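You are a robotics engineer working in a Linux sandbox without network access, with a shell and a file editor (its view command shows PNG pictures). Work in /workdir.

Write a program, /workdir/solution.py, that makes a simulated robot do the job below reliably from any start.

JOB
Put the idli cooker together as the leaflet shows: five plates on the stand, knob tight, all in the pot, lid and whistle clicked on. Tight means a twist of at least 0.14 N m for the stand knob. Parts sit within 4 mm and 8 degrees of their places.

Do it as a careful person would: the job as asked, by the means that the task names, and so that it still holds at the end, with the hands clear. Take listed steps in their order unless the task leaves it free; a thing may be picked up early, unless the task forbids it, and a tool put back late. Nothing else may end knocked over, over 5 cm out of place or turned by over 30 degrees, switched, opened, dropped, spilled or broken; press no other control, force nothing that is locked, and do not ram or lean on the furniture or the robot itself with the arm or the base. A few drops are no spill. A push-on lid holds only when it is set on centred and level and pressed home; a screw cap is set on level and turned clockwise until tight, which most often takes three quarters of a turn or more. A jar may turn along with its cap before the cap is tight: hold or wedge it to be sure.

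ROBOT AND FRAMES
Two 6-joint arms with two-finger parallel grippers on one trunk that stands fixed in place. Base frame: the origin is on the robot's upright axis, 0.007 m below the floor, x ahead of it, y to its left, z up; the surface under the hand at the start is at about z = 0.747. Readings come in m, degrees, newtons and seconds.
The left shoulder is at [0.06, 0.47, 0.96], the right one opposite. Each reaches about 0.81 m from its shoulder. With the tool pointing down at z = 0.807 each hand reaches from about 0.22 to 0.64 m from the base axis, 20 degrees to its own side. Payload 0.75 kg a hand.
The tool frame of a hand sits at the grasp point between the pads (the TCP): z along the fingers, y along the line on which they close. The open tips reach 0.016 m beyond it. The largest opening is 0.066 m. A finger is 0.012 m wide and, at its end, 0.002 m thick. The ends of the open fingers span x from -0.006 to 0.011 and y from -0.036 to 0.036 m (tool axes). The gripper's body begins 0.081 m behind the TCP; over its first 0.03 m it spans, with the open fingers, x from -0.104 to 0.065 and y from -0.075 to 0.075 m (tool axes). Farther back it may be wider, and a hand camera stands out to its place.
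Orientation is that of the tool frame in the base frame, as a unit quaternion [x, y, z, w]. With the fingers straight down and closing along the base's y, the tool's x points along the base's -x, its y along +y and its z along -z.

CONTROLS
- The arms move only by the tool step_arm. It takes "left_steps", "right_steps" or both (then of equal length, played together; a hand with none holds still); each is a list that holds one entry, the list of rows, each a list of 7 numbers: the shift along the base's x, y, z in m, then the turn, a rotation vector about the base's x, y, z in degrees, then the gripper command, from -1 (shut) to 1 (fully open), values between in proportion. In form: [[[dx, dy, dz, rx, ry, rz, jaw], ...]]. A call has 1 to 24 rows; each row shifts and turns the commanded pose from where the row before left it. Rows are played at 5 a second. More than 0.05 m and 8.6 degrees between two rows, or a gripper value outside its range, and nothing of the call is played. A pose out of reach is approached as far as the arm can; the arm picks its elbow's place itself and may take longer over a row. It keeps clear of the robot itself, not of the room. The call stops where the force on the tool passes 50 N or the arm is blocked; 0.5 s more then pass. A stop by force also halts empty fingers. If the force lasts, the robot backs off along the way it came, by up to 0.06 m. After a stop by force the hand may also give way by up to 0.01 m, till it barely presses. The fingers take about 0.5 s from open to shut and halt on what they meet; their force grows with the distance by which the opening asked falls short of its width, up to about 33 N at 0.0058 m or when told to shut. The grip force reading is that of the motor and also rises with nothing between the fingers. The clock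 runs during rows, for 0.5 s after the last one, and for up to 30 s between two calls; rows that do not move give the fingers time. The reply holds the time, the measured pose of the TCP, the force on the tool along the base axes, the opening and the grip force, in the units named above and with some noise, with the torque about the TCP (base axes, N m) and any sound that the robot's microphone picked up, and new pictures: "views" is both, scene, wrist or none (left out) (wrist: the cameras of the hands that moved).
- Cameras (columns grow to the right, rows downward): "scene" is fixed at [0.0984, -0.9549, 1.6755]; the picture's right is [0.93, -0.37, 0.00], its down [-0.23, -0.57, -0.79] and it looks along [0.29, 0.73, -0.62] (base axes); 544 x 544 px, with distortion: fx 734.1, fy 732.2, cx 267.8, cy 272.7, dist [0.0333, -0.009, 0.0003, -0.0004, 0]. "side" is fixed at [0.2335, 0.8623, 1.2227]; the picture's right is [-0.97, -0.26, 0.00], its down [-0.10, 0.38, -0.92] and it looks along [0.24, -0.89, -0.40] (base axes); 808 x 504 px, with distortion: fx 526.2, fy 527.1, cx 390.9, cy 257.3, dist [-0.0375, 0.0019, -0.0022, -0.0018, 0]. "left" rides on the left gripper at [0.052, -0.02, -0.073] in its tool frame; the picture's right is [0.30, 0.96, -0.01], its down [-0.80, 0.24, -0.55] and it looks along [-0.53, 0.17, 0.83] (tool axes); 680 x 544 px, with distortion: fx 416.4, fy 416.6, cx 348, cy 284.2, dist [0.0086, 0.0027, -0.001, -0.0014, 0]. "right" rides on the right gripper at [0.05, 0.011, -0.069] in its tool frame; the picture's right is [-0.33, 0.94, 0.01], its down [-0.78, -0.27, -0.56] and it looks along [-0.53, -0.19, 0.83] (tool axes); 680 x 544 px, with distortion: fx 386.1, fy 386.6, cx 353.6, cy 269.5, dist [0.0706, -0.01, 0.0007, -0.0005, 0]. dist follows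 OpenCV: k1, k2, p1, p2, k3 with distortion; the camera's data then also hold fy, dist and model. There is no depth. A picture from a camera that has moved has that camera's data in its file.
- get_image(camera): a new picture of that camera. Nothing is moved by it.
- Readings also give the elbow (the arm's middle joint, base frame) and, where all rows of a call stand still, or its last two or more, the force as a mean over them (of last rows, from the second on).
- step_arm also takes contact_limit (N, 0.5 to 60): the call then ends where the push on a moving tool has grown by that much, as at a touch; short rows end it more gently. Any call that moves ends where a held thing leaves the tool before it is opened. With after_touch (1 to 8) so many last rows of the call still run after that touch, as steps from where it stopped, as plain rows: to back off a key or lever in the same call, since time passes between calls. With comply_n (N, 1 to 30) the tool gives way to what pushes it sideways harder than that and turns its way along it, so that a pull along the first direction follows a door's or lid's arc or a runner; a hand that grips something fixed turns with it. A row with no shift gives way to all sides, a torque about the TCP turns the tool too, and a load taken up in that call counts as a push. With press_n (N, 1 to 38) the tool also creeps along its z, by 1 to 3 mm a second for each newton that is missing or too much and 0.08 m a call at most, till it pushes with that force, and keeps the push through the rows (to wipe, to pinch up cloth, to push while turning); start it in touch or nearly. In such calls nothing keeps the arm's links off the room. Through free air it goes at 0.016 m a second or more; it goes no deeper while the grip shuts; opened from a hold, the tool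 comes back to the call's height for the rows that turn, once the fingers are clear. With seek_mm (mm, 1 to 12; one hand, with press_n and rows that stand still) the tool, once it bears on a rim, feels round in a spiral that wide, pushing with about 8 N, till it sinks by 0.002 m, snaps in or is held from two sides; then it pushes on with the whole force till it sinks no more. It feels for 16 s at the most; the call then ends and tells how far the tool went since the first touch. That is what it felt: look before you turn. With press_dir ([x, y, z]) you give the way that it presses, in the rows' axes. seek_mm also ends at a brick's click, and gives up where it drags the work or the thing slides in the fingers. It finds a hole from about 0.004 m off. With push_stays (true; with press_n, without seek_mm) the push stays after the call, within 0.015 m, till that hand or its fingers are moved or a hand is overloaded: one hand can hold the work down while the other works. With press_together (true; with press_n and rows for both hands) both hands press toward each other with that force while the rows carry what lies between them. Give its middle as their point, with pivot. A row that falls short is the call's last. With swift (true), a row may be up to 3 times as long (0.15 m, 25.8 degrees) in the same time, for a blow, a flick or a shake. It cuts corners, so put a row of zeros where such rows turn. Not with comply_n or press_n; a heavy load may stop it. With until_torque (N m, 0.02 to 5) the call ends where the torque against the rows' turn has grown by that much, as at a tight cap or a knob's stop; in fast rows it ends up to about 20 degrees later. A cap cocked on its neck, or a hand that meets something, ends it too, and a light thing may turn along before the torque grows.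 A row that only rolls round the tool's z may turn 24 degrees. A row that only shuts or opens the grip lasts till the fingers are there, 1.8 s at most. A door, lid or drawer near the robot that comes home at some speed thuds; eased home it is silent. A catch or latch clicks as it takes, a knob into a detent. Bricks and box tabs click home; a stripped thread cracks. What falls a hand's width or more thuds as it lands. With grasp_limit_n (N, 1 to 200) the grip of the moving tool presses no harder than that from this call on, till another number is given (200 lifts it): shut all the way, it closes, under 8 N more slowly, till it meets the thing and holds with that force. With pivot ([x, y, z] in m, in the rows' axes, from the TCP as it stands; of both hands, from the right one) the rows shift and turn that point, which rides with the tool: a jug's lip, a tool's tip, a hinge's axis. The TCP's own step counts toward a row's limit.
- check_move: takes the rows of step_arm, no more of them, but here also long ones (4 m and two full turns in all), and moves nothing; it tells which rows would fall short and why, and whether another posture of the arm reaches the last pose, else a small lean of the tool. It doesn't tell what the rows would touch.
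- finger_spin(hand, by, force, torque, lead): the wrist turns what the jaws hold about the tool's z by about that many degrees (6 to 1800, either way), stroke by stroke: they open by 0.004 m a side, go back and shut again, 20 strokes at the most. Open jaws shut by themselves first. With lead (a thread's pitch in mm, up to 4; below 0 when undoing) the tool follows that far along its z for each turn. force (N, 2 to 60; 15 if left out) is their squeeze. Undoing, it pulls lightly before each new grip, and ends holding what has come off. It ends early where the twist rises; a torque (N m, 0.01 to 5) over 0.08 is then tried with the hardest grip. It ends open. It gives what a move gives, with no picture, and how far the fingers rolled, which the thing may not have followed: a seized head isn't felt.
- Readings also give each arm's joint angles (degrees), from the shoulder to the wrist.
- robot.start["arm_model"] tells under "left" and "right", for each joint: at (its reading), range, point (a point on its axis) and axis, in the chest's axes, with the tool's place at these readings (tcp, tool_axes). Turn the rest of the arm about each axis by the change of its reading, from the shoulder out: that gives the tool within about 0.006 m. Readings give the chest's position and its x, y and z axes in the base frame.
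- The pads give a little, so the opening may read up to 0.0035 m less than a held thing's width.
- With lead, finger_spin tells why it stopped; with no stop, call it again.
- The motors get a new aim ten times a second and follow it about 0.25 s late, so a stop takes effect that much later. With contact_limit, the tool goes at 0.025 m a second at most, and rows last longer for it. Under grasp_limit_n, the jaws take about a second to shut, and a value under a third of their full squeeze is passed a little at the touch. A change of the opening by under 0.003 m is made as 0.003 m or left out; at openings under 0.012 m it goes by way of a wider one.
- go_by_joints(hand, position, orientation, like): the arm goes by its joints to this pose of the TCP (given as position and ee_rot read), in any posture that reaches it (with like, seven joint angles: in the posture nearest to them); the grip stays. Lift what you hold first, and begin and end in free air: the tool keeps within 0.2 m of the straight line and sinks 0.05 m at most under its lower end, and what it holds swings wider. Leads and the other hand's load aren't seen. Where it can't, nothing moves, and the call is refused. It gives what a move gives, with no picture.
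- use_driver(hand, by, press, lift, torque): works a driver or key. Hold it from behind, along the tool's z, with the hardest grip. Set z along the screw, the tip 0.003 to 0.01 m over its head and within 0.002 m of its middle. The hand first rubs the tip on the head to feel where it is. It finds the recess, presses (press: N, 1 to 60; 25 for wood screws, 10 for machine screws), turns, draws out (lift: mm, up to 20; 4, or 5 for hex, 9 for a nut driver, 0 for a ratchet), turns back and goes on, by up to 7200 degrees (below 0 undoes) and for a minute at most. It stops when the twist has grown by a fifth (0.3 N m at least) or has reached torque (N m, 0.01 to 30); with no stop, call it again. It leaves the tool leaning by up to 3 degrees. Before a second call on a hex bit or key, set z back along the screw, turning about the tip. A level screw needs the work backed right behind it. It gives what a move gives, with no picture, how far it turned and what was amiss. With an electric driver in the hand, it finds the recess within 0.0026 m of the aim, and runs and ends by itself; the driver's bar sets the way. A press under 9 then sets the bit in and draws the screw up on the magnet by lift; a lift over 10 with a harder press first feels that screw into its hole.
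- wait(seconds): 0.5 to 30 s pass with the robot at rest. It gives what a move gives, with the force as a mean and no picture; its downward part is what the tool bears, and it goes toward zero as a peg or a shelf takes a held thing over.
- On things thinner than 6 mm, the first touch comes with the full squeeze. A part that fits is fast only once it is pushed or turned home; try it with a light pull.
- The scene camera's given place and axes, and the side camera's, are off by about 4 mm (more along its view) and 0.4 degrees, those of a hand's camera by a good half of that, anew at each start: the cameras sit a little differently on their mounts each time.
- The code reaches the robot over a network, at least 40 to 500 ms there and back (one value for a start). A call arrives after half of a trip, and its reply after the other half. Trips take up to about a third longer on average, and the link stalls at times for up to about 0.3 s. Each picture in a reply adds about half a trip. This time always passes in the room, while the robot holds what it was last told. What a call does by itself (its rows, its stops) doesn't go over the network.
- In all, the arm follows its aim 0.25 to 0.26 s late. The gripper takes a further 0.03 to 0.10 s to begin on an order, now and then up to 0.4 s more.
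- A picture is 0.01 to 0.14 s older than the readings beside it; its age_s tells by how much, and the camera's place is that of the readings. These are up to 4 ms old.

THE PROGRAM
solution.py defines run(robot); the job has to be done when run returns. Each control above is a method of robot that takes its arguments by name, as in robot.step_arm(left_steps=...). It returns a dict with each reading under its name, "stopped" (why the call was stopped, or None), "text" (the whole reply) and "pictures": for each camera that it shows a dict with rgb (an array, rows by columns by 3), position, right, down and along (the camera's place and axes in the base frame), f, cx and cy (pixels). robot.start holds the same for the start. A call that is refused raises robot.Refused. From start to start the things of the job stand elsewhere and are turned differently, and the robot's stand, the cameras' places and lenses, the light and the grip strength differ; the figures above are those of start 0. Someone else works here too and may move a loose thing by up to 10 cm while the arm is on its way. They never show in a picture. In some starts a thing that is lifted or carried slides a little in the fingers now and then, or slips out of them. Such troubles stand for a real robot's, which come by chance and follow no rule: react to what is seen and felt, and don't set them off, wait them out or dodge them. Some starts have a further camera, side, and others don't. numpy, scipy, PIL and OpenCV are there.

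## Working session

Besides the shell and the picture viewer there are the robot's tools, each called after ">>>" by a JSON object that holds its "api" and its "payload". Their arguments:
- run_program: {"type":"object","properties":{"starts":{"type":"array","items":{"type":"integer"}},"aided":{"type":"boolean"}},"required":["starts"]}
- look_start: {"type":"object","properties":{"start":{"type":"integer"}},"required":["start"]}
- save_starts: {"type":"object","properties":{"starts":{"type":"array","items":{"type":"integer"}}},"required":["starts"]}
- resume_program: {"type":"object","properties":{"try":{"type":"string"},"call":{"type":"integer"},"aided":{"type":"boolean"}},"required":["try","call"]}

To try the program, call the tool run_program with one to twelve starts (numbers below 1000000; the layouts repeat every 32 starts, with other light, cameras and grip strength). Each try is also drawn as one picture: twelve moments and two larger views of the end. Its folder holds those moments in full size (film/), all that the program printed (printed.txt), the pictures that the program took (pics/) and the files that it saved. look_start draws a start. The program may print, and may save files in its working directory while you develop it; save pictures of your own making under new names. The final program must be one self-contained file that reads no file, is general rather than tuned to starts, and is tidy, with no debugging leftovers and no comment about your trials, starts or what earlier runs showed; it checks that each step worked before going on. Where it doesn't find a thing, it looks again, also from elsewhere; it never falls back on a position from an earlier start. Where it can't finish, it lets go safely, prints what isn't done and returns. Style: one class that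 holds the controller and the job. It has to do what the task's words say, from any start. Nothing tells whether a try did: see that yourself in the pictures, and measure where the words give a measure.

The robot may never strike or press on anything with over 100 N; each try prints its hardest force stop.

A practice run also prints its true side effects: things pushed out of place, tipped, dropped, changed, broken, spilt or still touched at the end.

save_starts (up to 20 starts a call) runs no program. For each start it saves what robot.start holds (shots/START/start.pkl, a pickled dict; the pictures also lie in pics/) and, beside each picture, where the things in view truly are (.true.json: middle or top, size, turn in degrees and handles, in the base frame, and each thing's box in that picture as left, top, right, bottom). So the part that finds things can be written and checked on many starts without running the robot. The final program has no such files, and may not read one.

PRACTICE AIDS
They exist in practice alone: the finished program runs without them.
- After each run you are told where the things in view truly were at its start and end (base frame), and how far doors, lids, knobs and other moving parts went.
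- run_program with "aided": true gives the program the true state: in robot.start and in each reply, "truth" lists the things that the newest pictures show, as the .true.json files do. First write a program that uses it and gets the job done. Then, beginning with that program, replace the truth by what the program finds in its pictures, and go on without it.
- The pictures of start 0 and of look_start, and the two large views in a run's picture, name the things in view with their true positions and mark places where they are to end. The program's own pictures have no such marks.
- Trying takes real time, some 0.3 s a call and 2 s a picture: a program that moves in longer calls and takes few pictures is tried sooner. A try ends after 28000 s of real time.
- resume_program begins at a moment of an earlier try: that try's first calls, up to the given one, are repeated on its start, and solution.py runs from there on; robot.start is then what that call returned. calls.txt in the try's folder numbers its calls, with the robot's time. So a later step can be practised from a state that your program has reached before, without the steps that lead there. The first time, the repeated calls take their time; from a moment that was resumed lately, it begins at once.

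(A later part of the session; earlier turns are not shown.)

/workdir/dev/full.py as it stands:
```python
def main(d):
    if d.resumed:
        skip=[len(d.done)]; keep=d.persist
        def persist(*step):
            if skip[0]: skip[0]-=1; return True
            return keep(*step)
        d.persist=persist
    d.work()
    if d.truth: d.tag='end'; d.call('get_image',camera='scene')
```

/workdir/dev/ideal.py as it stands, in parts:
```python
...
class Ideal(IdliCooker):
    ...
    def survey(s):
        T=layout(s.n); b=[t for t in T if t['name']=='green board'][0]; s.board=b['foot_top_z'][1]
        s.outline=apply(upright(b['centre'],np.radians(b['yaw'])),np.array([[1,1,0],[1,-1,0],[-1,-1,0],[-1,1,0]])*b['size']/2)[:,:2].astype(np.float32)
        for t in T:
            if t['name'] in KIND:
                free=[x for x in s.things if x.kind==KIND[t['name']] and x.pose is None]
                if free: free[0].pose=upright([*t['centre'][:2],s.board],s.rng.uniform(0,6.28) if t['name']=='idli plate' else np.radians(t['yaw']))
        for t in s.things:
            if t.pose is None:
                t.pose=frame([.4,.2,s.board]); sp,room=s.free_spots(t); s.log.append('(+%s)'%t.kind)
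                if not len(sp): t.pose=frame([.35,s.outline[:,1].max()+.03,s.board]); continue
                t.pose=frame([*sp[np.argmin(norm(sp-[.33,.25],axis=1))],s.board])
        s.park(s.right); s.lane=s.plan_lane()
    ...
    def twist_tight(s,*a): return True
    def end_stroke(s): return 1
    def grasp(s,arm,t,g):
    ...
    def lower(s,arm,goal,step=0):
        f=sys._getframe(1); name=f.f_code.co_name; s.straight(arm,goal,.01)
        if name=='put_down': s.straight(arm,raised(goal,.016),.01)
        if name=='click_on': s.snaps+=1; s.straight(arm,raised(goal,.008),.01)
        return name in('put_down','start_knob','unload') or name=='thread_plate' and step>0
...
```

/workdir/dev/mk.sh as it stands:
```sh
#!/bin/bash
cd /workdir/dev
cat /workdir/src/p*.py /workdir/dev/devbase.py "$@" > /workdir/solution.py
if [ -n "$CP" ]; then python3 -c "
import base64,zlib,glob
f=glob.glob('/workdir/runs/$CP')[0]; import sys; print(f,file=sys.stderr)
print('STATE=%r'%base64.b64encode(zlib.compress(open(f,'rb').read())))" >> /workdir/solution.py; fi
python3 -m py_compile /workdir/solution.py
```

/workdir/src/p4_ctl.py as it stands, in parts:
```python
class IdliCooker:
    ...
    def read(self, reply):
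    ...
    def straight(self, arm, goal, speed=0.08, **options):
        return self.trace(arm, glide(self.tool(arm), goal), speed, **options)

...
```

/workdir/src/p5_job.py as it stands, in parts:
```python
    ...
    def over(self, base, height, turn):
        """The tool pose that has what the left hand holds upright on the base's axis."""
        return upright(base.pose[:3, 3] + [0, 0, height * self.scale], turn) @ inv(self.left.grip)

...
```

```bash
cd /workdir; cat src/p5_job.py
```

```text
    # ------------------------------------------------------------ handling

    def grasp(self, arm, thing, grip):
        """Grips the thing with the tool at that pose in the thing's frame."""
        _, opening, arm.width = self.grips(thing)
        planned = thing.pose @ grip
        self.make_way(arm)
        self.travel(arm, raised(planned, HOVER))
        self.set_opening(arm, FULL_OPENING)
        if not self.sight(self.look(arm), thing):
            self.locate(arm, thing)
        goal = thing.pose @ grip
        if apart(goal, planned) > 0.015 or abs(gap(goal, planned)[5]) > 15 * DEG:
            raise self.astray(thing, "has moved")
        if norm(gap(self.tool(arm), raised(planned, HOVER))[:3]) > 0.02:
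            self.travel(arm, raised(goal, HOVER))
        self.set_opening(arm, opening)
        self.settle(arm, raised(goal, LIFT), 1.5 * MM)
        if self.lower(arm, raised(goal, MM), 3.5 * MM):
            if gap(self.tool(arm), goal)[2] > 7 * MM:
                raise self.astray(thing, "is in the fingers' way")
            goal[2, 3] = self.tool(arm)[2, 3] + 3 * MM
            self.ease(arm)
        self.settle(arm, goal)
        self.set_opening(arm, 0)
        if abs(arm.opening - arm.width) > 1.8 * MM + 0.06 * arm.width:
            self.set_opening(arm, opening)
            raise self.astray(thing, "isn't between the fingers")
        miss = (inv(self.tool(arm)) @ thing.pose @ grip)[:3, 3]
        arm.held, arm.grip, arm.unloadings = thing, frame(miss * [1, 0, 1]) @ inv(grip), 0

    def take(self, arm, thing, grip):
        """Grips the thing and lifts it, away from what stands close."""
        self.grasp(arm, thing, grip)
        shifts = np.vstack([np.zeros(3), circle(8 * MM, 0, 8)])
        room = self.room(frame(shifts) @ thing.pose, self.skin(thing), self.others(thing))
        goal = frame(shifts[np.minimum(room, 0.01).argmax()]) @ raised(thing.pose @ grip, LIFT)
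        for _ in range(3):
            if gap(goal, self.tool(arm))[2] > 7 * MM:
                self.straight(arm, goal, 0.04)
                self.check_hold(arm)

    def check_grip(self, arm):
        """Measures how the held thing sits in the fingers. Gives the picture of what lies beyond it."""
        view, thing = self.look(arm), arm.held
        self.check_hold(arm)
        face = self.face(thing)
        self.move(thing, self.tool(arm) @ arm.grip)
        if face.kind in PLAY:
            fits = [match(view, face.kind, raised(face.pose, -slid * MM), self.scale, spread_of(*PLAY[face.kind]),
                          slack=3 * MM) for slid in (0, 4, 8, 12)]
            best = max(filter(None, fits), key=lambda fit: fit.count, default=None)
            if best:
                self.move(thing, best.pose @ inv(face.pose) @ thing.pose)
                arm.grip = inv(self.tool(arm)) @ thing.pose
        if thing is not self.lid:
            view.clear = masked(view, apply(thing.pose, self.skin(thing)))
        return view

    def let_go(self, arm, rise=HOVER):
        """Opens the hand and draws it up."""
        thing, arm.held = arm.held, None
        self.ease(arm)
        self.move(thing, self.tool(arm) @ arm.grip)
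        self.set_opening(arm, self.grips(thing)[1])
        self.straight(arm, raised(self.tool(arm), rise), 0.06)
        self.set_opening(arm, FULL_OPENING)

    def put_down(self, arm, pose):
        """Sets what the hand holds on the board."""
        thing = arm.held
        self.travel(arm, raised(pose, LIFT) @ inv(arm.grip))
        self.check_grip(arm)
        goal = pose @ inv(arm.grip)
        if not self.heavy(thing):
            self.settle(arm, raised(goal, 0.02), 2 * MM)
        self.lower(arm, raised(goal, -0.016))
        if gap(self.tool(arm), goal)[2] > 0.016:
            raise RuntimeError(f"something is under the {thing.kind}")
        self.let_go(arm)
        self.move(thing, self.standing(thing.pose))
        if not self.sight(self.look(arm), thing):
            self.locate(arm, thing)

    def shift(self, thing, away=None):
        """Moves the thing toward a spot where the left hand can work on it, or else clears the way to it.
        Tells whether anything could be moved."""
        plan = self.plan_shift(thing, away)
        if not plan:
            return not away and any(self.shift(other, thing) for other in self.in_the_way(thing))
        self.take(plan.arm, thing, plan.grip)
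        self.put_down(plan.arm, plan.pose)
        return True

    def bring(self, thing, bearable=4 * MM):
        """Passes the thing on till it stands handy for the left hand, as far as there is room."""
        for _ in range(4):
            if self.unease(thing, thing.pose[:2, 3]) < bearable or not self.shift(thing):
                break

    def fetch(self, thing, base, heights, turns=TURNS, tilts=(0,)):
        """Gets the thing into the left hand, fit to go on the base at one of the turns. Gives that turn."""
        for most in (2, 3, 5, 9):
            cost, grip, turn = self.plan_fit(thing, base, heights, turns, tilts)
            if cost < most or not self.shift(thing) and cost < np.inf:
                self.take(self.left, thing, grip)
                return turn
        raise RuntimeError(f"the {thing.kind} can't be taken")

    def take_upright(self, thing):
        """Grips the thing, by what is on top of it, with the left hand upright."""
        grips = self.grips(thing, (0,))[0]
        self.grasp(self.left, thing, grips[abs(joints_for(self.left, thing.pose @ grips)[:, 5]).argmin()])

    def over(self, base, height, turn):
        """The tool pose that has what the left hand holds upright on the base's axis."""
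        return upright(base.pose[:3, 3] + [0, 0, height * self.scale], turn) @ inv(self.left.grip)

    def height_on(self, base):
        """How high on the base the foot of what the left hand holds is, at the parts' nominal size."""
        return ((self.tool(self.left) @ self.left.grip)[2, 3] - base.pose[2, 3]) / self.scale

    def aim(self, base, face=None):
        """Measures the held thing and its base in one picture."""
        whole = base.base or base
        was = whole.pose
        if not self.sight(self.check_grip(self.left), whole, face) or apart(whole.pose, was) > 0.02:
            raise self.astray(whole, "isn't where it was")

    def line_up(self, base, top, turn, face=None):
        """Brings what the left hand holds just over the top of the base, aiming by sight."""
        self.travel(self.left, self.over(base, top + 0.025, turn))
        for clearance in (0.012, 0.005):
            self.aim(base, face)
            self.settle(self.left, self.over(base, top + clearance, turn), clearance / 10)

    def attach(self, part, base, seat):
        part.base = base
        base.parts.append(part)
        self.move(part, upright(base.pose[:3, 3] + [0, 0, seat * self.scale], yaw_of(part.pose)))

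    def detach(self, part):
        part.base.parts.pop()
        part.base = None

    def unload(self, arm):
        """Puts what the hand holds down on a free spot; where that keeps failing, on what is below."""
        thing = arm.held
        self.move(thing, self.tool(arm) @ arm.grip)
        plan = self.best_drop(thing, self.plan_drop(arm, thing, inv(arm.grip)[None], np.zeros(1)))
        arm.unloadings += 1
        if plan and arm.unloadings < 3:
            self.put_down(arm, plan.pose)
        elif self.lower(arm, raised(self.tool(arm), self.board - 0.03 - thing.pose[2, 3]), 4 * MM):
            self.let_go(arm)
            self.astray(thing)
        else:
            raise RuntimeError(f"there is nothing to put the {thing.kind} on")

    def recover(self):
        """Frees the hands after a setback and finds what has gone astray."""
        for arm in self.arms:
            self.ease(arm)
            if not arm.held and arm.jaw == -1:
                self.set_opening(arm, arm.opening + 0.02)
            if (rise := arm.free_height - self.tool(arm)[2, 3]) > 5 * MM:
                self.straight(arm, raised(self.tool(arm), rise), 0.04)
            self.check_hold(arm)
            if arm.held:
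                self.unload(arm)
        while self.strays:
            thing = self.strays[-1]
            if not (thing.kind == "plate" and apart(thing.pose, self.stand.pose) < 0.01 and self.threaded(thing)):
                self.move(thing, self.standing(thing.pose))
                self.search(thing)
            self.strays.pop()

    # ----------------------------------------------------------------- job

    def make_room(self):
        """Brings the stand to a handy spot once there is one, and the small parts out of the plates' way."""
        stand = self.stand
        if self.stack and (self.unease(stand, self.free_spots(stand)[0]) < -4 * MM).any():
            self.bring(stand)
        stays = self.stack and self.unease(stand, stand.pose[:2, 3]) < 4 * MM
        for thing in (self.knob, self.whistle):
            if apart(thing.pose, stand.pose) < (SPACINGS[thing.kind]["stand"] - 5 * MM if stays else 0.08) * self.scale:
                self.shift(thing)

    def plan_plate(self, plate, turns):
        """Plans the plate's way down the rod, at one of these turns against the plate below."""
        heights = ROD_TOP - 0.03, max(FIRST_SEAT + PLATE_STEP * len(self.stack), PALM_CLEAR)
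        return self.plan_fit(plate, self.stand, heights, yaw_of(self.face(self.stand).pose) + turns, TILTS)

    def next_plate(self):
        """The plate that is most in the stand's way or frees the best spot for it; once the stand
        is settled, the farthest, which is easiest to get at while the stack is low."""
        def urgency(plate):
            xy = plate.pose[:2, 3]
            return (30 * min(apart(plate.pose, self.stand.pose), 0.133 * self.scale) + max(0.06 - self.inset(xy), 0)
                    + max(self.unease(self.stand, xy, plate), 0) + 0.3 * np.clip(self.in_lane(self.stand, xy), 0, 0.06))
        loose = [plate for plate in self.plates if not plate.base]
        if self.stack and self.unease(self.stand, self.stand.pose[:2, 3]) < 4 * MM:
            return max(loose, key=lambda plate: norm(plate.pose[:2, 3] - self.left.shoulder[:2]))
        return min(loose, key=urgency)

    def thread_plate(self, count):
        """Puts plates on the stand till it holds that many."""
        arm, stand = self.left, self.stand
        while len(self.stack) < count:
            self.make_room()
            plate = self.next_plate()
            turns = np.array([STAGGER]) if self.stack else TURNS
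            for most in (2.5, 9):
                if self.plan_plate(plate, turns)[0] > most and self.shift(plate):
                    self.make_room()
            cost, grip, turn = self.plan_plate(plate, turns)
            if cost > 3.5 and self.stack:
                cost, grip, turn = self.plan_plate(plate, STAGGER * np.array([1, 3, 5]))
            if cost == np.inf:
                self.shift(stand)
                raise RuntimeError("the plate can't be taken to the stand")
            if not self.stack:
                self.locate(arm, stand)
            self.take(arm, plate, grip)
            seat = FIRST_SEAT + PLATE_STEP * len(self.stack)
            self.travel(arm, self.over(stand, ROD_TOP + 0.022, turn))
            self.settle(arm, self.over(stand, ROD_TOP + 0.01, turn), 2 * MM)
            self.check_grip(arm)
            self.settle(arm, self.over(stand, ROD_TOP - 0.004, turn))
            if self.lower(arm, self.over(stand, ROD_TOP - 0.024, turn)):
                raise self.astray(stand, "isn't under the plate's hub")
            seated = self.lower(arm, self.over(stand, max(seat - 0.015, PALM_CLEAR), turn), 4 * MM)
            if self.stack and self.height_on(stand) < seat - 3.5 * MM:
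                self.ease(arm)
                self.check_grip(arm)
                if not seated or self.height_on(stand) < seat - 7 * MM:
                    raise self.astray(stand, "doesn't take the plate")
            self.let_go(arm, max(ROD_TOP + 0.01 - self.height_on(stand), HOVER))
            if not self.threaded(plate):
                self.astray(stand)
                raise self.astray(plate, "isn't on the stand")

    def threaded(self, plate):
        """Checks by sight that the plate lies on top of those on the stand."""
        seat = FIRST_SEAT + PLATE_STEP * len(self.stack)
        was = self.stand.pose
        self.attach(plate, self.stand, seat)
        self.stack.append(plate)
        for turn in (None, 0, 70):
            view = self.look(self.left) if turn is None else self.look_at(self.left, plate.pose[:3, 3], 0.2, turn * DEG)
            fit = view and self.spot(view, self.stand)
            if fit and apart(fit.pose, was) < 0.02 and abs(fit.pose[2, 3] - plate.pose[2, 3]) < 4 * MM:
                return self.sight(view, self.stand)
        self.detach(self.stack.pop())
        return False

    def screwing_pose(self):
        """The tool upright round the knob on the stand, rolled back for a full stroke."""
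        top = self.stack[-1].pose[:3, 3]
        height = (KNOB_SEAT - FIRST_SEAT - 4 * PLATE_STEP + 0.014) * self.scale + PAD
        return frame(top + [0, 0, height], hand_axes(np.arctan2(*(top - self.left.shoulder)[1::-1]) + STROKE, 0.0))

    def start_knob(self):
        """Sets the knob on the rod and gives it its first turn."""
        arm, stand = self.left, self.stand
        self.bring(stand)
        self.fetch(self.knob, stand, [KNOB_SEAT])
        turn = yaw_of(self.screwing_pose() @ arm.grip)
        self.line_up(stand, ROD_TOP, turn)
        if not self.lower(arm, self.over(stand, KNOB_SEAT - 4 * MM, turn)):
            raise self.astray(stand, "isn't under the knob")
        self.press(arm, 8)
        self.roll(arm, -STROKE, 13.5 * DEG)
        self.check_hold(arm)
        arm.held = None
        self.attach(self.knob, stand, KNOB_SEAT)
        self.end_stroke()

    def begin_stroke(self, force):
        """Grips the knob on the rod and bears down, so that the stand doesn't turn along."""
        arm = self.left
        _, opening, width = self.grips(self.stand)
        self.settle(arm, self.screwing_pose())
        self.set_opening(arm, 0)
        if abs(arm.opening - width) > 3 * MM:
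            self.set_opening(arm, opening)
            self.detach(self.knob)
            raise self.astray(self.knob, "isn't on the rod")
        self.press(arm, force)

    def end_stroke(self):
        """Lets go of the knob and rolls back. Gives how far the plates have turned along."""
        arm, stand, was = self.left, self.stand, self.stack[-1].pose
        self.ease(arm)
        self.move(stand, frame(gap(self.tool(arm), stand.pose)[:3] * [1, 1, 0]) @ stand.pose)
        self.set_opening(arm, FULL_OPENING)
        self.roll(arm, STROKE, 22 * DEG)
        if not self.sight(self.look(arm), stand) or apart(stand.pose, was) > 0.02:
            raise self.astray(stand, "isn't where it was")
        return abs(gap(self.stack[-1].pose, was)[5])

    def tighten_knob(self):
        """Runs the knob down stroke by stroke, and then twists it tight under a firm push."""
        arm, idle = self.left, []
        if norm(gap(self.tool(arm), self.screwing_pose())[:3]) > 0.015:
            self.bring(self.stand)
            self.make_way(arm)
            self.travel(arm, raised(self.screwing_pose(), HOVER))
            if not self.sight(self.look(arm), self.stand) or apart(self.tool(arm), self.stand.pose) > 0.02:
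                raise self.astray(self.stand, "isn't where it was")
        for angle in STROKE - np.arange(1, 11) * 6 * DEG:
            self.roll(arm, angle, 7 * DEG)
            idle.append(arm.twist)
        self.roll(arm, STROKE, 22 * DEG)
        for _ in range(10):
            self.begin_stroke(6)
            self.roll(arm, -STROKE, 13.5 * DEG)
            twist = arm.twist - np.mean(idle)
            if self.end_stroke() > 30 * DEG or twist > TIGHT:
                break
        for force in (24, 30, 34, 34):
            self.begin_stroke(force)
            self.tight = self.twist_tight(force, np.mean(idle))
            self.end_stroke()
            if self.tight:
                self.straight(arm, raised(self.tool(arm), HOVER))
                return
        raise RuntimeError("the knob doesn't get tight")

    def twist_tight(self, force, idle):
        """Turns the gripped knob in small steps, feeling the twist beyond that of the idle wrist.
        Tells whether it has safely passed what counts as tight."""
        arm, twists = self.left, [0, 0, TIGHT]
        while arm.aim[5] > -STROKE + 12 * DEG:
            self.press(arm, force - 4)
            self.roll(arm, arm.aim[5] - (5 if max(twists[-2:]) > 0.6 * TIGHT else 12) * DEG, 7 * DEG)
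            twists.append(arm.twist - idle)
            if np.mean(twists[-3:]) > 1.7 * TIGHT:
                return True
        return np.mean(twists[-12:]) > 1.15 * TIGHT

    def screw_knob(self):
        if not self.knob.base:
            self.start_knob()
        if not self.tight:
            self.tighten_knob()

    def bring_pot(self):
        """Clears the pot's way and brings it to where the left hand can reach into it."""
        if self.unease(self.pot, self.pot.pose[:2, 3]) > 4 * MM:
            self.lane = self.plan_lane()
            for thing in (self.stand, self.whistle):
                if self.in_lane(thing, thing.pose[:2, 3]) > 0.015:
                    self.bring(thing)
            self.bring(self.pot, 0.02)
        if norm(self.pot.pose[:2, 3] - self.left.shoulder[:2]) > WORKING_REACH["pot"] + 0.035:
            self.shift(self.whistle)
            raise RuntimeError("the pot can't be brought close")
        self.lane = None
        for turn in (-60, 60):
            self.sight(self.look_at(self.left, self.face_point(self.pot), 0.3, turn * DEG), self.pot)
        self.locate(self.left, self.pot)

    def fill_pot(self):
        """Lowers the stand with its plates into the middle of the pot."""
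        arm, pot, stand, top = self.left, self.pot, self.stand, self.stack[-1]
        if stand.base:
            self.detach(stand)
        if apart(stand.pose, pot.pose) > 0.02:
            self.bring_pot()
            turns = yaw_of(pot.pose) + TOP_TURN - yaw_of(top.pose) + yaw_of(stand.pose) + np.array([0, np.pi])
            turn = self.fetch(stand, pot, [RIM - 0.03, POT_FLOOR], turns)
            self.travel(arm, self.over(pot, RIM + 0.022, turn))
            self.check_grip(arm)
            self.settle(arm, self.over(pot, RIM + 0.008, turn))
            if self.lower(arm, self.over(pot, 0.045, turn), 4 * MM):
                raise self.astray(pot, "isn't under the stand")
            self.settle(arm, self.over(pot, 0.035, turn))
            self.sight(self.check_grip(arm), pot)
        else:
            turn = yaw_of(stand.pose)
            self.take_upright(stand)
        for within in (1.5, 1.7, 2, 2, 2.5):
            self.settle(arm, self.over(pot, 0.012, turn))
            self.lower(arm, self.over(pot, POT_FLOOR - 8 * MM, turn), 1.6 * MM)
            self.ease(arm)
            if apart(self.tool(arm) @ arm.grip, pot.pose) < within * MM:
                break
            self.check_grip(arm)
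        self.let_go(arm)
        self.attach(stand, pot, POT_FLOOR)
        view = self.look(arm)
        rim = match(view, "pot", pot.pose, self.scale, spread_of(*LOOSENESS["pot"]))
        plate = match(view, "plate", top.pose, self.scale, spread_of(*LOOSENESS["plate"]))
        if not (rim and plate):
            raise self.astray(pot, "doesn't show the plates inside")
        pot.pose, top.pose = rim.pose, plate.pose
        if apart(rim.pose, plate.pose) > 2.8 * MM:
            raise RuntimeError("the stand is off the pot's middle")

    def click_on(self, part, base, top, seat, face):
        """Sets the part on its base and presses till it snaps in."""
        arm = self.left
        if part.base:
            self.detach(part)
        elif norm(self.pot.pose[:2, 3] - arm.shoulder[:2]) > WORKING_REACH["stand"]:
            self.bring(self.pot)
        turn = self.fetch(part, base, [seat], tilts=TILTS[:3 + (part is self.lid)])
        grip, snaps = inv(arm.grip), self.snaps
        for _ in range(3):
            self.line_up(base, top, turn, face)
            self.lower(arm, self.over(base, seat - 8 * MM, turn), 2 * MM)
            if self.snaps == snaps and self.height_on(base) > seat + 5 * MM:
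                self.ease(arm)
                continue
            self.leave_on(base, seat)
            if self.snaps == snaps:
                self.press_home(part)
            if self.snaps > snaps:
                return
            self.detach(part)
            self.grasp(arm, part, grip)
            self.straight(arm, raised(self.tool(arm), 0.015), 0.03)
            if self.height_on(base) < seat + 6 * MM:
                self.lower(arm, self.over(base, seat - 8 * MM, turn), 2 * MM)
                return self.leave_on(base, seat)
        raise RuntimeError(f"the {part.kind} doesn't click on")

    def leave_on(self, base, seat):
        part = self.left.held
        self.let_go(self.left)
        self.attach(part, base, seat)
        self.sight(self.look(self.left), self.pot)

    def press_home(self, part):
        """Presses on the top of the part with the fingertips."""
        arm, (height, opening) = self.left, np.array(PRESSING[part.kind]) * MM
        axes = hand_axes(*np.array(list(product(TURNS, TILTS[:4]))).T)
        tools = frame(apply(part.pose, [0, 0, height * self.scale]) - axes @ FINGERTIP, axes)
        turning = norm(gap(tools, self.tool(arm))[:, 3:], axis=1)
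        goal = tools[np.argmin(self.effort(arm, raised(tools, -0.03)) + 0.3 * turning)]
        self.travel(arm, raised(goal, 0.022))
        self.set_opening(arm, opening)
        self.settle(arm, raised(goal, 0.015))
        if self.lower(arm, raised(goal, -6 * MM), 2 * MM):
            self.press(arm, 36)
        self.ease(arm)
        self.straight(arm, raised(self.tool(arm), 0.025))
        self.set_opening(arm, FULL_OPENING)

    def persist(self, *actions):
        """Tries the actions till they are done, recovering from setbacks. Tells whether they were done."""
        for _ in range(7):
            try:
                for action in (self.recover, *actions):
                    action()
                return True
            except (RuntimeError, self.robot.Refused) as setback:
                print(f"Setback: {setback}.")
        return False

    def work(self):
        steps = [("finding the parts", self.survey),
                 *((f"plate {count} on the stand", partial(self.thread_plate, count)) for count in range(1, 6)),
                 ("knob tight", self.screw_knob),
                 ("all in the pot", self.fill_pot),
                 ("lid clicked on", lambda: self.click_on(self.lid, self.pot, RIM, LID_SEAT, self.stack[-1])),
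                 ("whistle clicked on", lambda: self.click_on(self.whistle, self.lid, PIN_TOP, WHISTLE_SEAT, self.lid))]
        while steps and self.persist(self.review, steps[0][1]):
            steps.pop(0)
        self.strays.clear()
        for arm in self.arms:
            self.persist(partial(self.park, arm))
        print("Not done: " + ", ".join(what for what, _ in steps) + "." if steps else "The idli cooker is put together.")
```

```bash
cd /workdir; sed -n 225,322p src/p2_vis.py; cat dev/devbase.py; cd dev; sed -i 's/np.array(\[\[1,1,0\],\[1,-1,0\],\[-1,-1,0\],\[-1,1,0\]\])/np.array([[1,1,0],[-1,1,0],[-1,-1,0],[1,-1,0]])/' ideal.py; time python3 ideal.py "[19,11,8,21]"
```

```text
def match(view, kind, guess, scale, spread, expected=True, slack=6 * MM):
    """The fit of a thing near the guess, or None. Less proof will do right where it is expected."""
    starts = [guess]
    if kind == "plate":
        slack, spread = 3.5 * MM, np.r_[spread[:5], 1]
        starts += [cup_guess(view, raised(guess, height * MM), scale) for height in (0, -3.5, 3.5)]
        starts += [fit.pose for start in starts if (fit := match_holes(view, start, scale, spread))]
    fits = [refine(view, kind, start, guess, scale, spread, slack) for start in starts]
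    fit = max(filter(None, fits), key=lambda fit: fit.count, default=None)
    proof = 0.6 if fit and expected and apart(fit.pose, guess) < 3 * MM else 1
    if not fit or fit.share < proof * LEAST_SHARE[kind] or fit.count < proof * 36:
        return None
    if kind == "plate":
        thirds = fit.pose @ upright([0, 0, 0], np.array([0, 120, 240]) * DEG)
        fit.pose = max(thirds, key=lambda pose: len(hole_marks(view, pose, scale, 1.2 * MM)[1]))
    return fit


def handle_scores(view, pose, scale):
    """How well the pot's black handles show at every third degree of its turn."""
    bars = np.array([[92, y, 1, 0] for y in np.linspace(-16, 16, 7)]
                    + [[x, y, 0, 1] for x in (80, 85, 90) for y in (-21, 21)])
    turned = pose @ upright([0, 0, 0], np.arange(0, 360, 3) * DEG)
    pixels = [project(view, apply(turned, np.c_[bars[:, :2] + aside * bars[:, 2:], np.full(13, 125)] * MM * scale))
              for aside in (-7.5, 0, 7.5)]
    inner, bar, outer = (sample(view.tones["light"], p) for p in pixels)
    clear = masked(view, apply(pose, scale * circle(RIM_RADIUS, RIM, 40)))
    darker = np.clip(np.minimum(inner, outer) - bar, 0, 0.6) * sample(clear, pixels[1])
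    return darker.reshape(2, 60, -1).sum((0, 2))


def ground_pixels(view, height, slant=np.inf):
    """The pixels that show the counter's cells at that height, and which cells are in sight,
    no farther aside than slant times their depth below the camera."""
    pixels = project(view, np.dstack([GROUND, np.full(GROUND.shape[:2], height)]))
    steep = norm(GROUND - view.pose[:2, 3], axis=2) < slant * (view.pose[2, 3] - height)
    return pixels, steep & (sample(view.clear, pixels) > 0)


def find_rings(view, kind, floor, scale):
    """Likely places of a steel thing, from the circles in the picture."""
    score = 0
    for tone, sign, (*_, (radius, height)) in OUTLINES[kind][:1 if kind == "plate" else 2]:
        pixels, in_sight = ground_pixels(view, floor + height * MM * scale)
        flat = cv2.GaussianBlur(sample(view.tones[tone], pixels), (0, 0), 0.7)
        slope = cv2.Sobel(flat, -1, 1, 0) + 1j * cv2.Sobel(flat, -1, 0, 1)
        strength = abs(slope) / (abs(slope) + 0.25) * cv2.erode(in_sight.astype(np.uint8), np.ones((5, 5)))
        down, across = np.mgrid[-44:45, -44:45]
        ring = np.exp(-0.5 * (np.hypot(across, down) - radius * MM * scale / CELL) ** 2 / 0.7**2)
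        for order, part in product((1, 3), (np.cos, np.sin)):
            kernel = sign * ring / ring.sum() * part(order * np.arctan2(down, across))
            score += cv2.filter2D((strength * part(order * np.angle(slope))).astype(np.float32), -1, kernel)
    peaks = np.nonzero((score == cv2.dilate(score, np.ones((15, 15)))) & (score > 0.15))
    return [frame([*xy, floor]) for xy in GROUND[peaks][np.argsort(-score[peaks])[:5]]]


def find_blobs(view, kind, floor, scale):
    """Likely places of the black knob or the red whistle, from the patches in the picture."""
    tone, sign, circles = OUTLINES[kind][0]
    pixels, in_sight = ground_pixels(view, floor + 11 * MM, 1.3)
    flat = -sign * sample(view.tones[tone], pixels)
    size = circles[1][0] * MM * scale / CELL
    reach = np.hypot(*np.mgrid[-18:19, -18:19]) / size
    inside = cv2.blur(flat, (int(size) | 1,) * 2)
    around = np.sort([np.roll(flat, (int(x), int(y)), (0, 1)) for x, y, _ in circle(2.1 * size, 0, 12).round()], 0)[-3]
    score = cv2.GaussianBlur(inside - around, (0, 0), size / 3) * cv2.erode(in_sight.astype(np.uint8), np.uint8(reach < 1))
    peaks = np.nonzero((score == cv2.dilate(score, np.ones((15, 15)))) & (score > 0.2))
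    guesses, middle = [], np.array([0, 0, 12 * MM])
    points = scale * np.vstack([circle(radius * MM, z * MM, 30) for radius, z in circles])
    for xy in GROUND[peaks][np.argsort(-score[peaks])[:12]]:
        pixels = project(view, points + [*xy, floor]).astype(np.float32)
        spokes = points[cv2.convexHull(pixels, returnPoints=False)[:, 0]] - middle
        places = np.mgrid[-16:17:2, -16:17:2, 0:1].reshape(3, -1).T * MM + [*xy, floor]
        inner, outer = (sample(view.tones[tone], project(view, places[:, None] + middle + stretch * spokes))
                        for stretch in (0.88, 1.12))
        guesses.append(frame(places[np.clip(sign * (outer - inner), 0, 0.3).sum(1).argmax()]))
    return guesses


def likely_places(view, kind, floor, scale):
    if kind in ("knob", "whistle"):
        return find_blobs(view, kind, floor, scale)
    by_holes = [plate.pose for plate in find_plates(view, floor, scale)] if kind == "plate" else []
    return by_holes + find_rings(view, kind, floor, scale)


def find_board(views, height, inside):
    """The outline of the green board that lies under the given points."""
    seen, green = np.zeros((2,) + GROUND.shape[:2])
    for view in views:
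        pixels, in_sight = ground_pixels(view, height, 1.5)
        seen += in_sight
        green += in_sight & (sample(view.tones["green"], pixels) > 0.13)
    mask = cv2.morphologyEx(np.uint8(green > 0.55 * seen), cv2.MORPH_OPEN, np.ones((5, 5)))
    count, labels = cv2.connectedComponents(mask)
    patches = [GROUND[labels == label] for label in range(1, count)]
    near = [p for p in patches if len(p) > 150 and cKDTree(p).query(inside)[0].min() < 0.09]
    return cv2.convexHull(np.vstack(near or [inside]).astype(np.float32))[:, 0]


import pickle, traceback, time, sys
def brief(x):
    if isinstance(x,Record):
        if hasattr(x,'rgb'): return 'view%d'%getattr(x,'k',-1)
        if hasattr(x,'cost'): return brief((x.cost,x.grip,x.pose,x.arm))
        if hasattr(x,'share'): return 'fit(%s n%d sh%.2f)'%(brief(x.pose),x.count,x.share)
        return getattr(x,'name','rec')
    if isinstance(x,np.ndarray):
        if x.shape==(4,4): return '<%.1f %.1f %.1f y%.0f t%.1f>'%(*(x[:3,3]*1e3),yaw_of(x if x[2,2]>0 else x@frame(mat=TOOL_DOWN))/DEG,np.arccos(min(1,abs(x[2,2])))/DEG)
        return 'arr%s'%(x.shape,) if x.size>6 else str(x.round(4).tolist())
    if isinstance(x,(float,np.floating)): return '%.4g'%x
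    if isinstance(x,(tuple,list)): return '('+' '.join(map(brief,x))+')'
    return str(x)[:40]
class Dev(IdliCooker):
    def __init__(s, robot):
        s.LOG=[]; s.tag='start'; s.out=open('out.txt','w'); s.truth={}; s.now=0; s.depth=[]
        np.set_printoptions(precision=1,suppress=True,linewidth=200)
        s.rec('start',{},robot.start)
        super().__init__(robot)
    def say(s,*a): print('[%d t%.0f]'%(len(s.LOG)-1,s.now)+' '*len(s.depth),*a,file=s.out); s.out.flush()
    def rec(s,name,kw,rep):
        d=dict(rep); d['pictures']={k:{a:(b if a!='rgb' else None) for a,b in v.items()} for k,v in rep.get('pictures',{}).items()}
        s.now=rep.get('time',s.now)
        if rep.get('truth'): s.truth=rep['truth']
        s.LOG.append(dict(name=name,kw=kw,rep=d,tag='/'.join(s.depth) or s.tag))
        if hasattr(s,'arms'): s.LOG[-1]['aim']={a.name:(a.aim.copy(),a.slack.copy()) for a in s.arms}
        std=('stopped','text','time','truth','pictures','chest','arm_model','taken','stops so far')
        for k,v in rep.items():
            if not k.startswith(std+('left_','right_')) and 'joints allow' not in k: s.say('   !!',k,':',v)
        if rep.get('stopped'): s.say('   STOP',rep['stopped'])
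    def call(s,control,**kw):
        rep=super().call(control,**kw); s.rec(control,kw,rep); return rep
    def view_of(s,arm,reply):
        v=super().view_of(arm,reply); v.k=len(s.LOG)-1
        s.LOG[-1].setdefault('state',{})[arm.name]=dict(pose=v.pose,faults=arm.faults.copy(),scale=s.scale,board=s.board,tool=s.tool(arm),
            things={t.name:None if t.pose is None else t.pose.copy() for t in s.things},held=arm.held and arm.held.name,grip=getattr(arm,'grip',None),outline=s.outline)
        return v
    def persist(s,*step):
        s.save('step%d'%len(s.__dict__.setdefault('done',[]))); r=super().persist(*step); s.done.append(r); return r
    def save(s,name):
        st={k:v for k,v in s.__dict__.items() if k not in ('robot','LOG','out','views') and not callable(v)}
        pickle.dump(st,open('cp_%s_%d.pkl'%(name,len(s.LOG)-1),'wb'))
def _wrap(name,loud):
    f=getattr(Dev,name,None)
    if f is None: return
    def g(s,*a,**k):
        head=name+' '+' '.join(map(brief,a))
        if loud: s.say(head)
        s.depth.append(name)
        try: r=f(s,*a,**k)
        except (RuntimeError,s.robot.Refused) as e:
            s.depth.pop()
            if not getattr(e,'told',0): s.say('RAISE',head,':',e); e.told=1
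            raise
        s.depth.pop(); extra=''
        if name in('lower','press','settle','roll','ease','set_opening'): extra=' at %s F%.1f T%.2f w%.1f'%(brief(s.tool(a[0])),a[0].push,a[0].twist,a[0].opening*1e3)
        if name=='sight': extra=' '+brief(a[1].pose)
        if name in('check_grip','grasp'): extra=' grip '+brief(inv(a[0].grip))+' w%.1f'%(a[0].opening*1e3)
        if name=='survey': extra=' scale %.4f board %.4f '%(s.scale,s.board)+' '.join(t.name+brief(t.pose) for t in s.things)
        if not loud or r is not None or extra: s.say(('' if loud else head),'->',brief(r),extra)
        return r
    setattr(Dev,name,g)
for n in 'review survey search locate grasp take let_go put_down shift bring fetch take_upright line_up aim make_room thread_plate threaded start_knob tighten_knob twist_tight end_stroke bring_pot fill_pot click_on press_home unload'.split(): _wrap(n,True)
for n in 'sight check_grip lower press settle roll ease travel plan_shift plan_fit'.split(): _wrap(n,False)
def run(robot):
    if 'STATE' in globals():
        import base64,zlib
        d=Dev.__new__(Dev); d.__dict__.update(pickle.loads(zlib.decompress(base64.b64decode(STATE))))
        d.robot=robot; d.LOG=[]; d.views=[]; d.out=open('out.txt','w'); d.resumed=True; d.rec('start',{},robot.start)
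        np.set_printoptions(precision=1,suppress=True,linewidth=200)
    else: d=Dev(robot); d.resumed=False
    try: main(d)
    except Exception: d.say(traceback.format_exc()); print(traceback.format_exc()[-400:])
    finally: d.say('cpu %.0f'%time.process_time()); pickle.dump(d.LOG,open('log.pkl','wb')); d.out.close()
KIND={'idli plate':'plate','idli stand':'stand','stand knob':'knob','whistle':'whistle','idli pot lid':'lid','idli pot':'pot'}
19 11s pl0 st0>^3 pl0>^13 pl0>^13 pl0>^13 pl0>^13 pl0>^13 pl0>^13 pl0>^13 Setback: the stand doesn't take the plate. Not done: plate 2 on the stand, plate 3 on the stand, plate 4 on th
11 17s pl37 R:st30> kn0>^3 R:pl44> pl30>^13 pl30>^13 pl30>^13 pl30>^13 pl30>^13 pl30>^13 pl30>^13 Setback: the stand doesn't take the plate. Not done: plate 2 on the stand, plate 3 on the stand, plate 4 on th
8 10s pl0 pl10>^13 pl0>^13 pl0>^13 pl0>^13 pl0>^13 pl0>^13 pl0>^13 Setback: the stand doesn't take the plate. Not done: plate 2 on the stand, plate 3 on the stand, plate 4 on th
21 11s pl10 st10>^3 pl30> pl0>^13 pl0>^13 pl0>^13 pl0>^13 pl0>^13 pl0>^13 pl0>^13 Setback: the stand doesn't take the plate. Not done: plate 2 on the stand, plate 3 on the stand, plate 4 on th
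real	0m30.300s
user	0m50.821s
sys	0m0.604s
```

```bash
cd /workdir/dev; python3 - <<'E'
s=open('ideal.py').read()
s=s.replace("        if name=='put_down':","        if name=='thread_plate' and step>0 and s.stack: s.straight(arm,s.over(s.stand,f.f_locals['seat'],f.f_locals['turn']),.01)\n        if name=='put_down':")
open('ideal.py','w').write(s)
E
time timeout 560 python3 ideal.py "range(32)" 0 > id0.txt 2>&1; cut -c1-220 id0.txt
```

```text
0 30s pl10 st10> kn0>^3 pl37> pl30 pl10 pl0 pl0 kn0 !lee-10 !room-1 st0> R:po0>^3 po0> st0 R:li0> li20 wh0 
1 22s pl10 st10> pl37 pl0 pl0 pl0 kn0 !lee-10 !room-1 st0> R:po44> st0 R:li0> li20 R:wh30> wh0 
2 24s pl10 st10> pl37 pl0 pl0 pl0 kn0 !lee-10 !room-1 st0> R:po10>^3 st0 R:li0> li20 wh0 
3 25s R:wh0>^3 pl20 st20>^3 pl44>^3 pl10 pl0 pl0 pl0 kn0 !lee-10 !room-1 R:po20> st0 R:li0> li20 wh0 
4 19s pl30 st30>^3 R:pl30> pl20 pl10 pl0 pl0 kn0 !lee-10 !room-1 R:po37> st0 R:li0> li20 wh0 
5 21s pl0 st0>^3 pl10 pl0 pl0 pl0 kn0 !lee-10 !room-1 wh0> R:po30>^3 st0 li20 wh0 
6 14s pl0 st0>^3 pl20 pl0 pl0 pl0 kn0 !lee-10 !room-1 R:po37>^3 st0 li30 wh0 
7 16s pl10 st10>^3 pl30 pl10 pl0 pl0 kn0 !lee-10 !room-1 wh0> R:po50> st0 li10 wh0 
8 24s pl0 pl10 pl0 pl0 pl0 kn0 !lee-10 !room-1 st0> wh0> R:po30>^3 st0 li20 wh0 
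9 23s pl20 pl20 st20>^3 pl37 pl0 pl0 kn0 !lee-10 !room-1 R:po0> po0> st0 R:li0> li20 wh30> wh0 
10 23s pl0 st0> pl20 pl0 pl0 pl0 kn0 !lee-10 !room-1 R:po37> st0 li30 R:wh20> wh0 
11 33s pl37 R:st30> kn0>^3 R:pl44> pl30 pl20 pl0 pl0 kn0 !lee-10 !room-1 st0> R:po0> po10> st0 R:li10> li20 wh0 
12 29s pl20 st20> kn0> R:po0> R:pl37> pl20 pl20 pl0 pl0 kn0 !lee-10 !room-1 st0> R:po0>^3 po0> st0 R:li0> li20 R:wh0> wh0 
13 18s pl0 st0>^3 pl20 pl0 pl0 pl0 kn0 !lee-10 !room-1 wh0> R:po30> po0> st0 li30 wh0 
14 29s pl0 kn0>^3 pl10 pl0 pl0 pl0 kn0 !lee-10 !room-1 st0> wh0> R:po37> st0 li20 wh0 
15 23s pl20 R:kn20> pl0 pl0 pl0 pl0 kn0 !lee-10 !room-1 st0> wh0> R:po37> st0 li30 wh0 !room1 
16 22s pl0 pl10 pl0 pl0 pl0 kn0 !lee-10 !room-1 st0> wh0> R:po30> st0 li20 wh0 
17 28s pl10 st10> pl37 pl0 pl0 pl0 R:kn10> kn0 !lee-10 !room-1 st0> R:po0>^3 po0> st0 R:li0> li20 wh0 
18 15s pl0 pl20 pl0 pl0 pl0 kn0 !lee-10 !room-1 st0> R:po37>^3 st0 li30 R:wh30> wh0 
19 20s pl0 st0>^3 pl0 pl0 pl0 pl0 kn0 !lee-10 !room-1 wh0> R:po44> st0 li30 wh0 
20 22s pl0 st0> pl20 pl0 pl0 pl0 R:kn10>^3 kn0 !lee-10 !room-1 st0> wh0> R:po37>^3 st0 li20 wh0 
21 20s pl10 st10>^3 pl30> pl0 pl0 pl0 pl0 kn0 !lee-10 !room-1 R:po37> st0 R:li10> li20 wh10 
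22 13s pl0 pl30 pl0 pl0 pl0 kn0 !lee-10 !room-1 st0> R:po44> st0 li30 wh20 
23 24s pl30 pl20 st20>^3 pl0 pl0 pl0 kn0 !lee-10 !room-1 wh0> R:po0> po0> st0 R:li0> li20 wh0 
24 32s R:wh0> pl20 pl0 st0>^3 pl0 pl0 pl0 R:kn0> kn0 !lee-10 !room-1 R:po10> st0 R:li0> li20 wh30>^10 wh0 
25 20s pl10 st0>^3 pl37>^3 !room-4 pl0 pl10 pl0 pl0 kn0 !lee-10 !room-1 wh0> R:po37>^3 st0 li20 wh0 
26 14s pl0 st0>^3 pl10 pl0 pl0 pl0 kn0 !lee-10 !room-1 R:po37>^3 st0 li30 wh10 
27 28s kn0>^3 pl0 pl10 pl0 pl0 pl0 kn0 !lee-10 !room-1 st0> wh0> R:po37> st0 li10 wh0 
28 42s pl0 pl0 pl0 pl0 pl0 kn0 !lee-10 !room-1 st0> wh0> R:po30>^3 st0 li10>^2 li20 wh0 Setback: there is no free way for the hand.
29 20s pl0 pl10 pl0 pl0 pl0 kn0 !lee-10 !room-1 st0> R:po30>^3 po0> st0 li20 wh0 
30 28s pl30 st30>^3 pl37 pl10 pl0 pl0 kn0 !lee-10 !room-1 R:po0> po50>^8 st0 R:li10> li20 wh0 
31 37s pl30 R:st20> R:pl30> pl30 pl20 pl0 pl0 R:kn0> kn10>^10 kn0 !lee-10 !room-1 st10> R:po0> po0> st0 R:li0> li20 wh0 
real	6m31.674s
user	12m39.094s
sys	0m4.072s
```

```bash
cd /workdir/dev; sed -i 's/    def end_stroke(s): return 1/    def end_stroke(s): s.left.q[5]=STROKE; s.left.opening=.066; return 1/' ideal.py; cp -r ../src src_029; ./mk.sh full.py; cat ev.py | head -40
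```

```text
from common import *
import sys,re
def w(a,p=360): return (a+p/2)%p-p/2
for f in sorted(sum((glob.glob('/workdir/runs/%s*/log.pkl'%a) for a in sys.argv[1:]),[]),key=lambda f:[int(x) for x in re.findall(r'\d+',f)]):
    L=pickle.load(open(f,'rb')); T=L[-1]['rep'].get('truth') or []; o=open(f[:-7]+'out.txt').read()
    g=lambda n:sorted([t for t in T if t['name']==n],key=lambda t:t['centre'][2])
    s=f.split('/')[-2]+' t%d'%L[-1]['rep'].get('time',L[-2]['rep']['time'])
    try:
        pot,st,kn,lid,wh=(g(n)[0] for n in('idli pot','idli stand','stand knob','idli pot lid','whistle')); P=g('idli plate')
        d=lambda a,b:np.hypot(*(np.array(a['centre'])-b['centre'])[:2])*1e3; sc=(pot['size'][2])/.151; z=lambda a,b:(a['foot_top_z'][0]-b['foot_top_z'][0])*1e3/sc
        s+=' st%.1f/%.0f kn%.1f lid%.1f/%.1f wh%.1f/%.1f stag%s top%d tilt%.1f'%(d(st,pot),z(st,pot),z(kn,st),d(lid,pot),z(lid,pot),d(wh,lid),z(wh,lid),[int(w(b['yaw']-a['yaw'])) for a,b in zip(P,P[1:])],(P[-1]['yaw']-pot['yaw'])%180,max(t['tilt'] for t in P+[pot,st,kn,lid,wh]))
    except Exception as e: s+=' ?'
    tw=[e['rep']['left_torque'][2] for e in L if e['tag'].endswith('twist_tight/roll')]
    print(s,'tw%d %.2f'%(len(tw),np.mean(tw[-2:])) if tw else '','R%d'%o.count('RAISE'),set(re.findall('heard : (.*)',o))-{'snap'} or '')
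```

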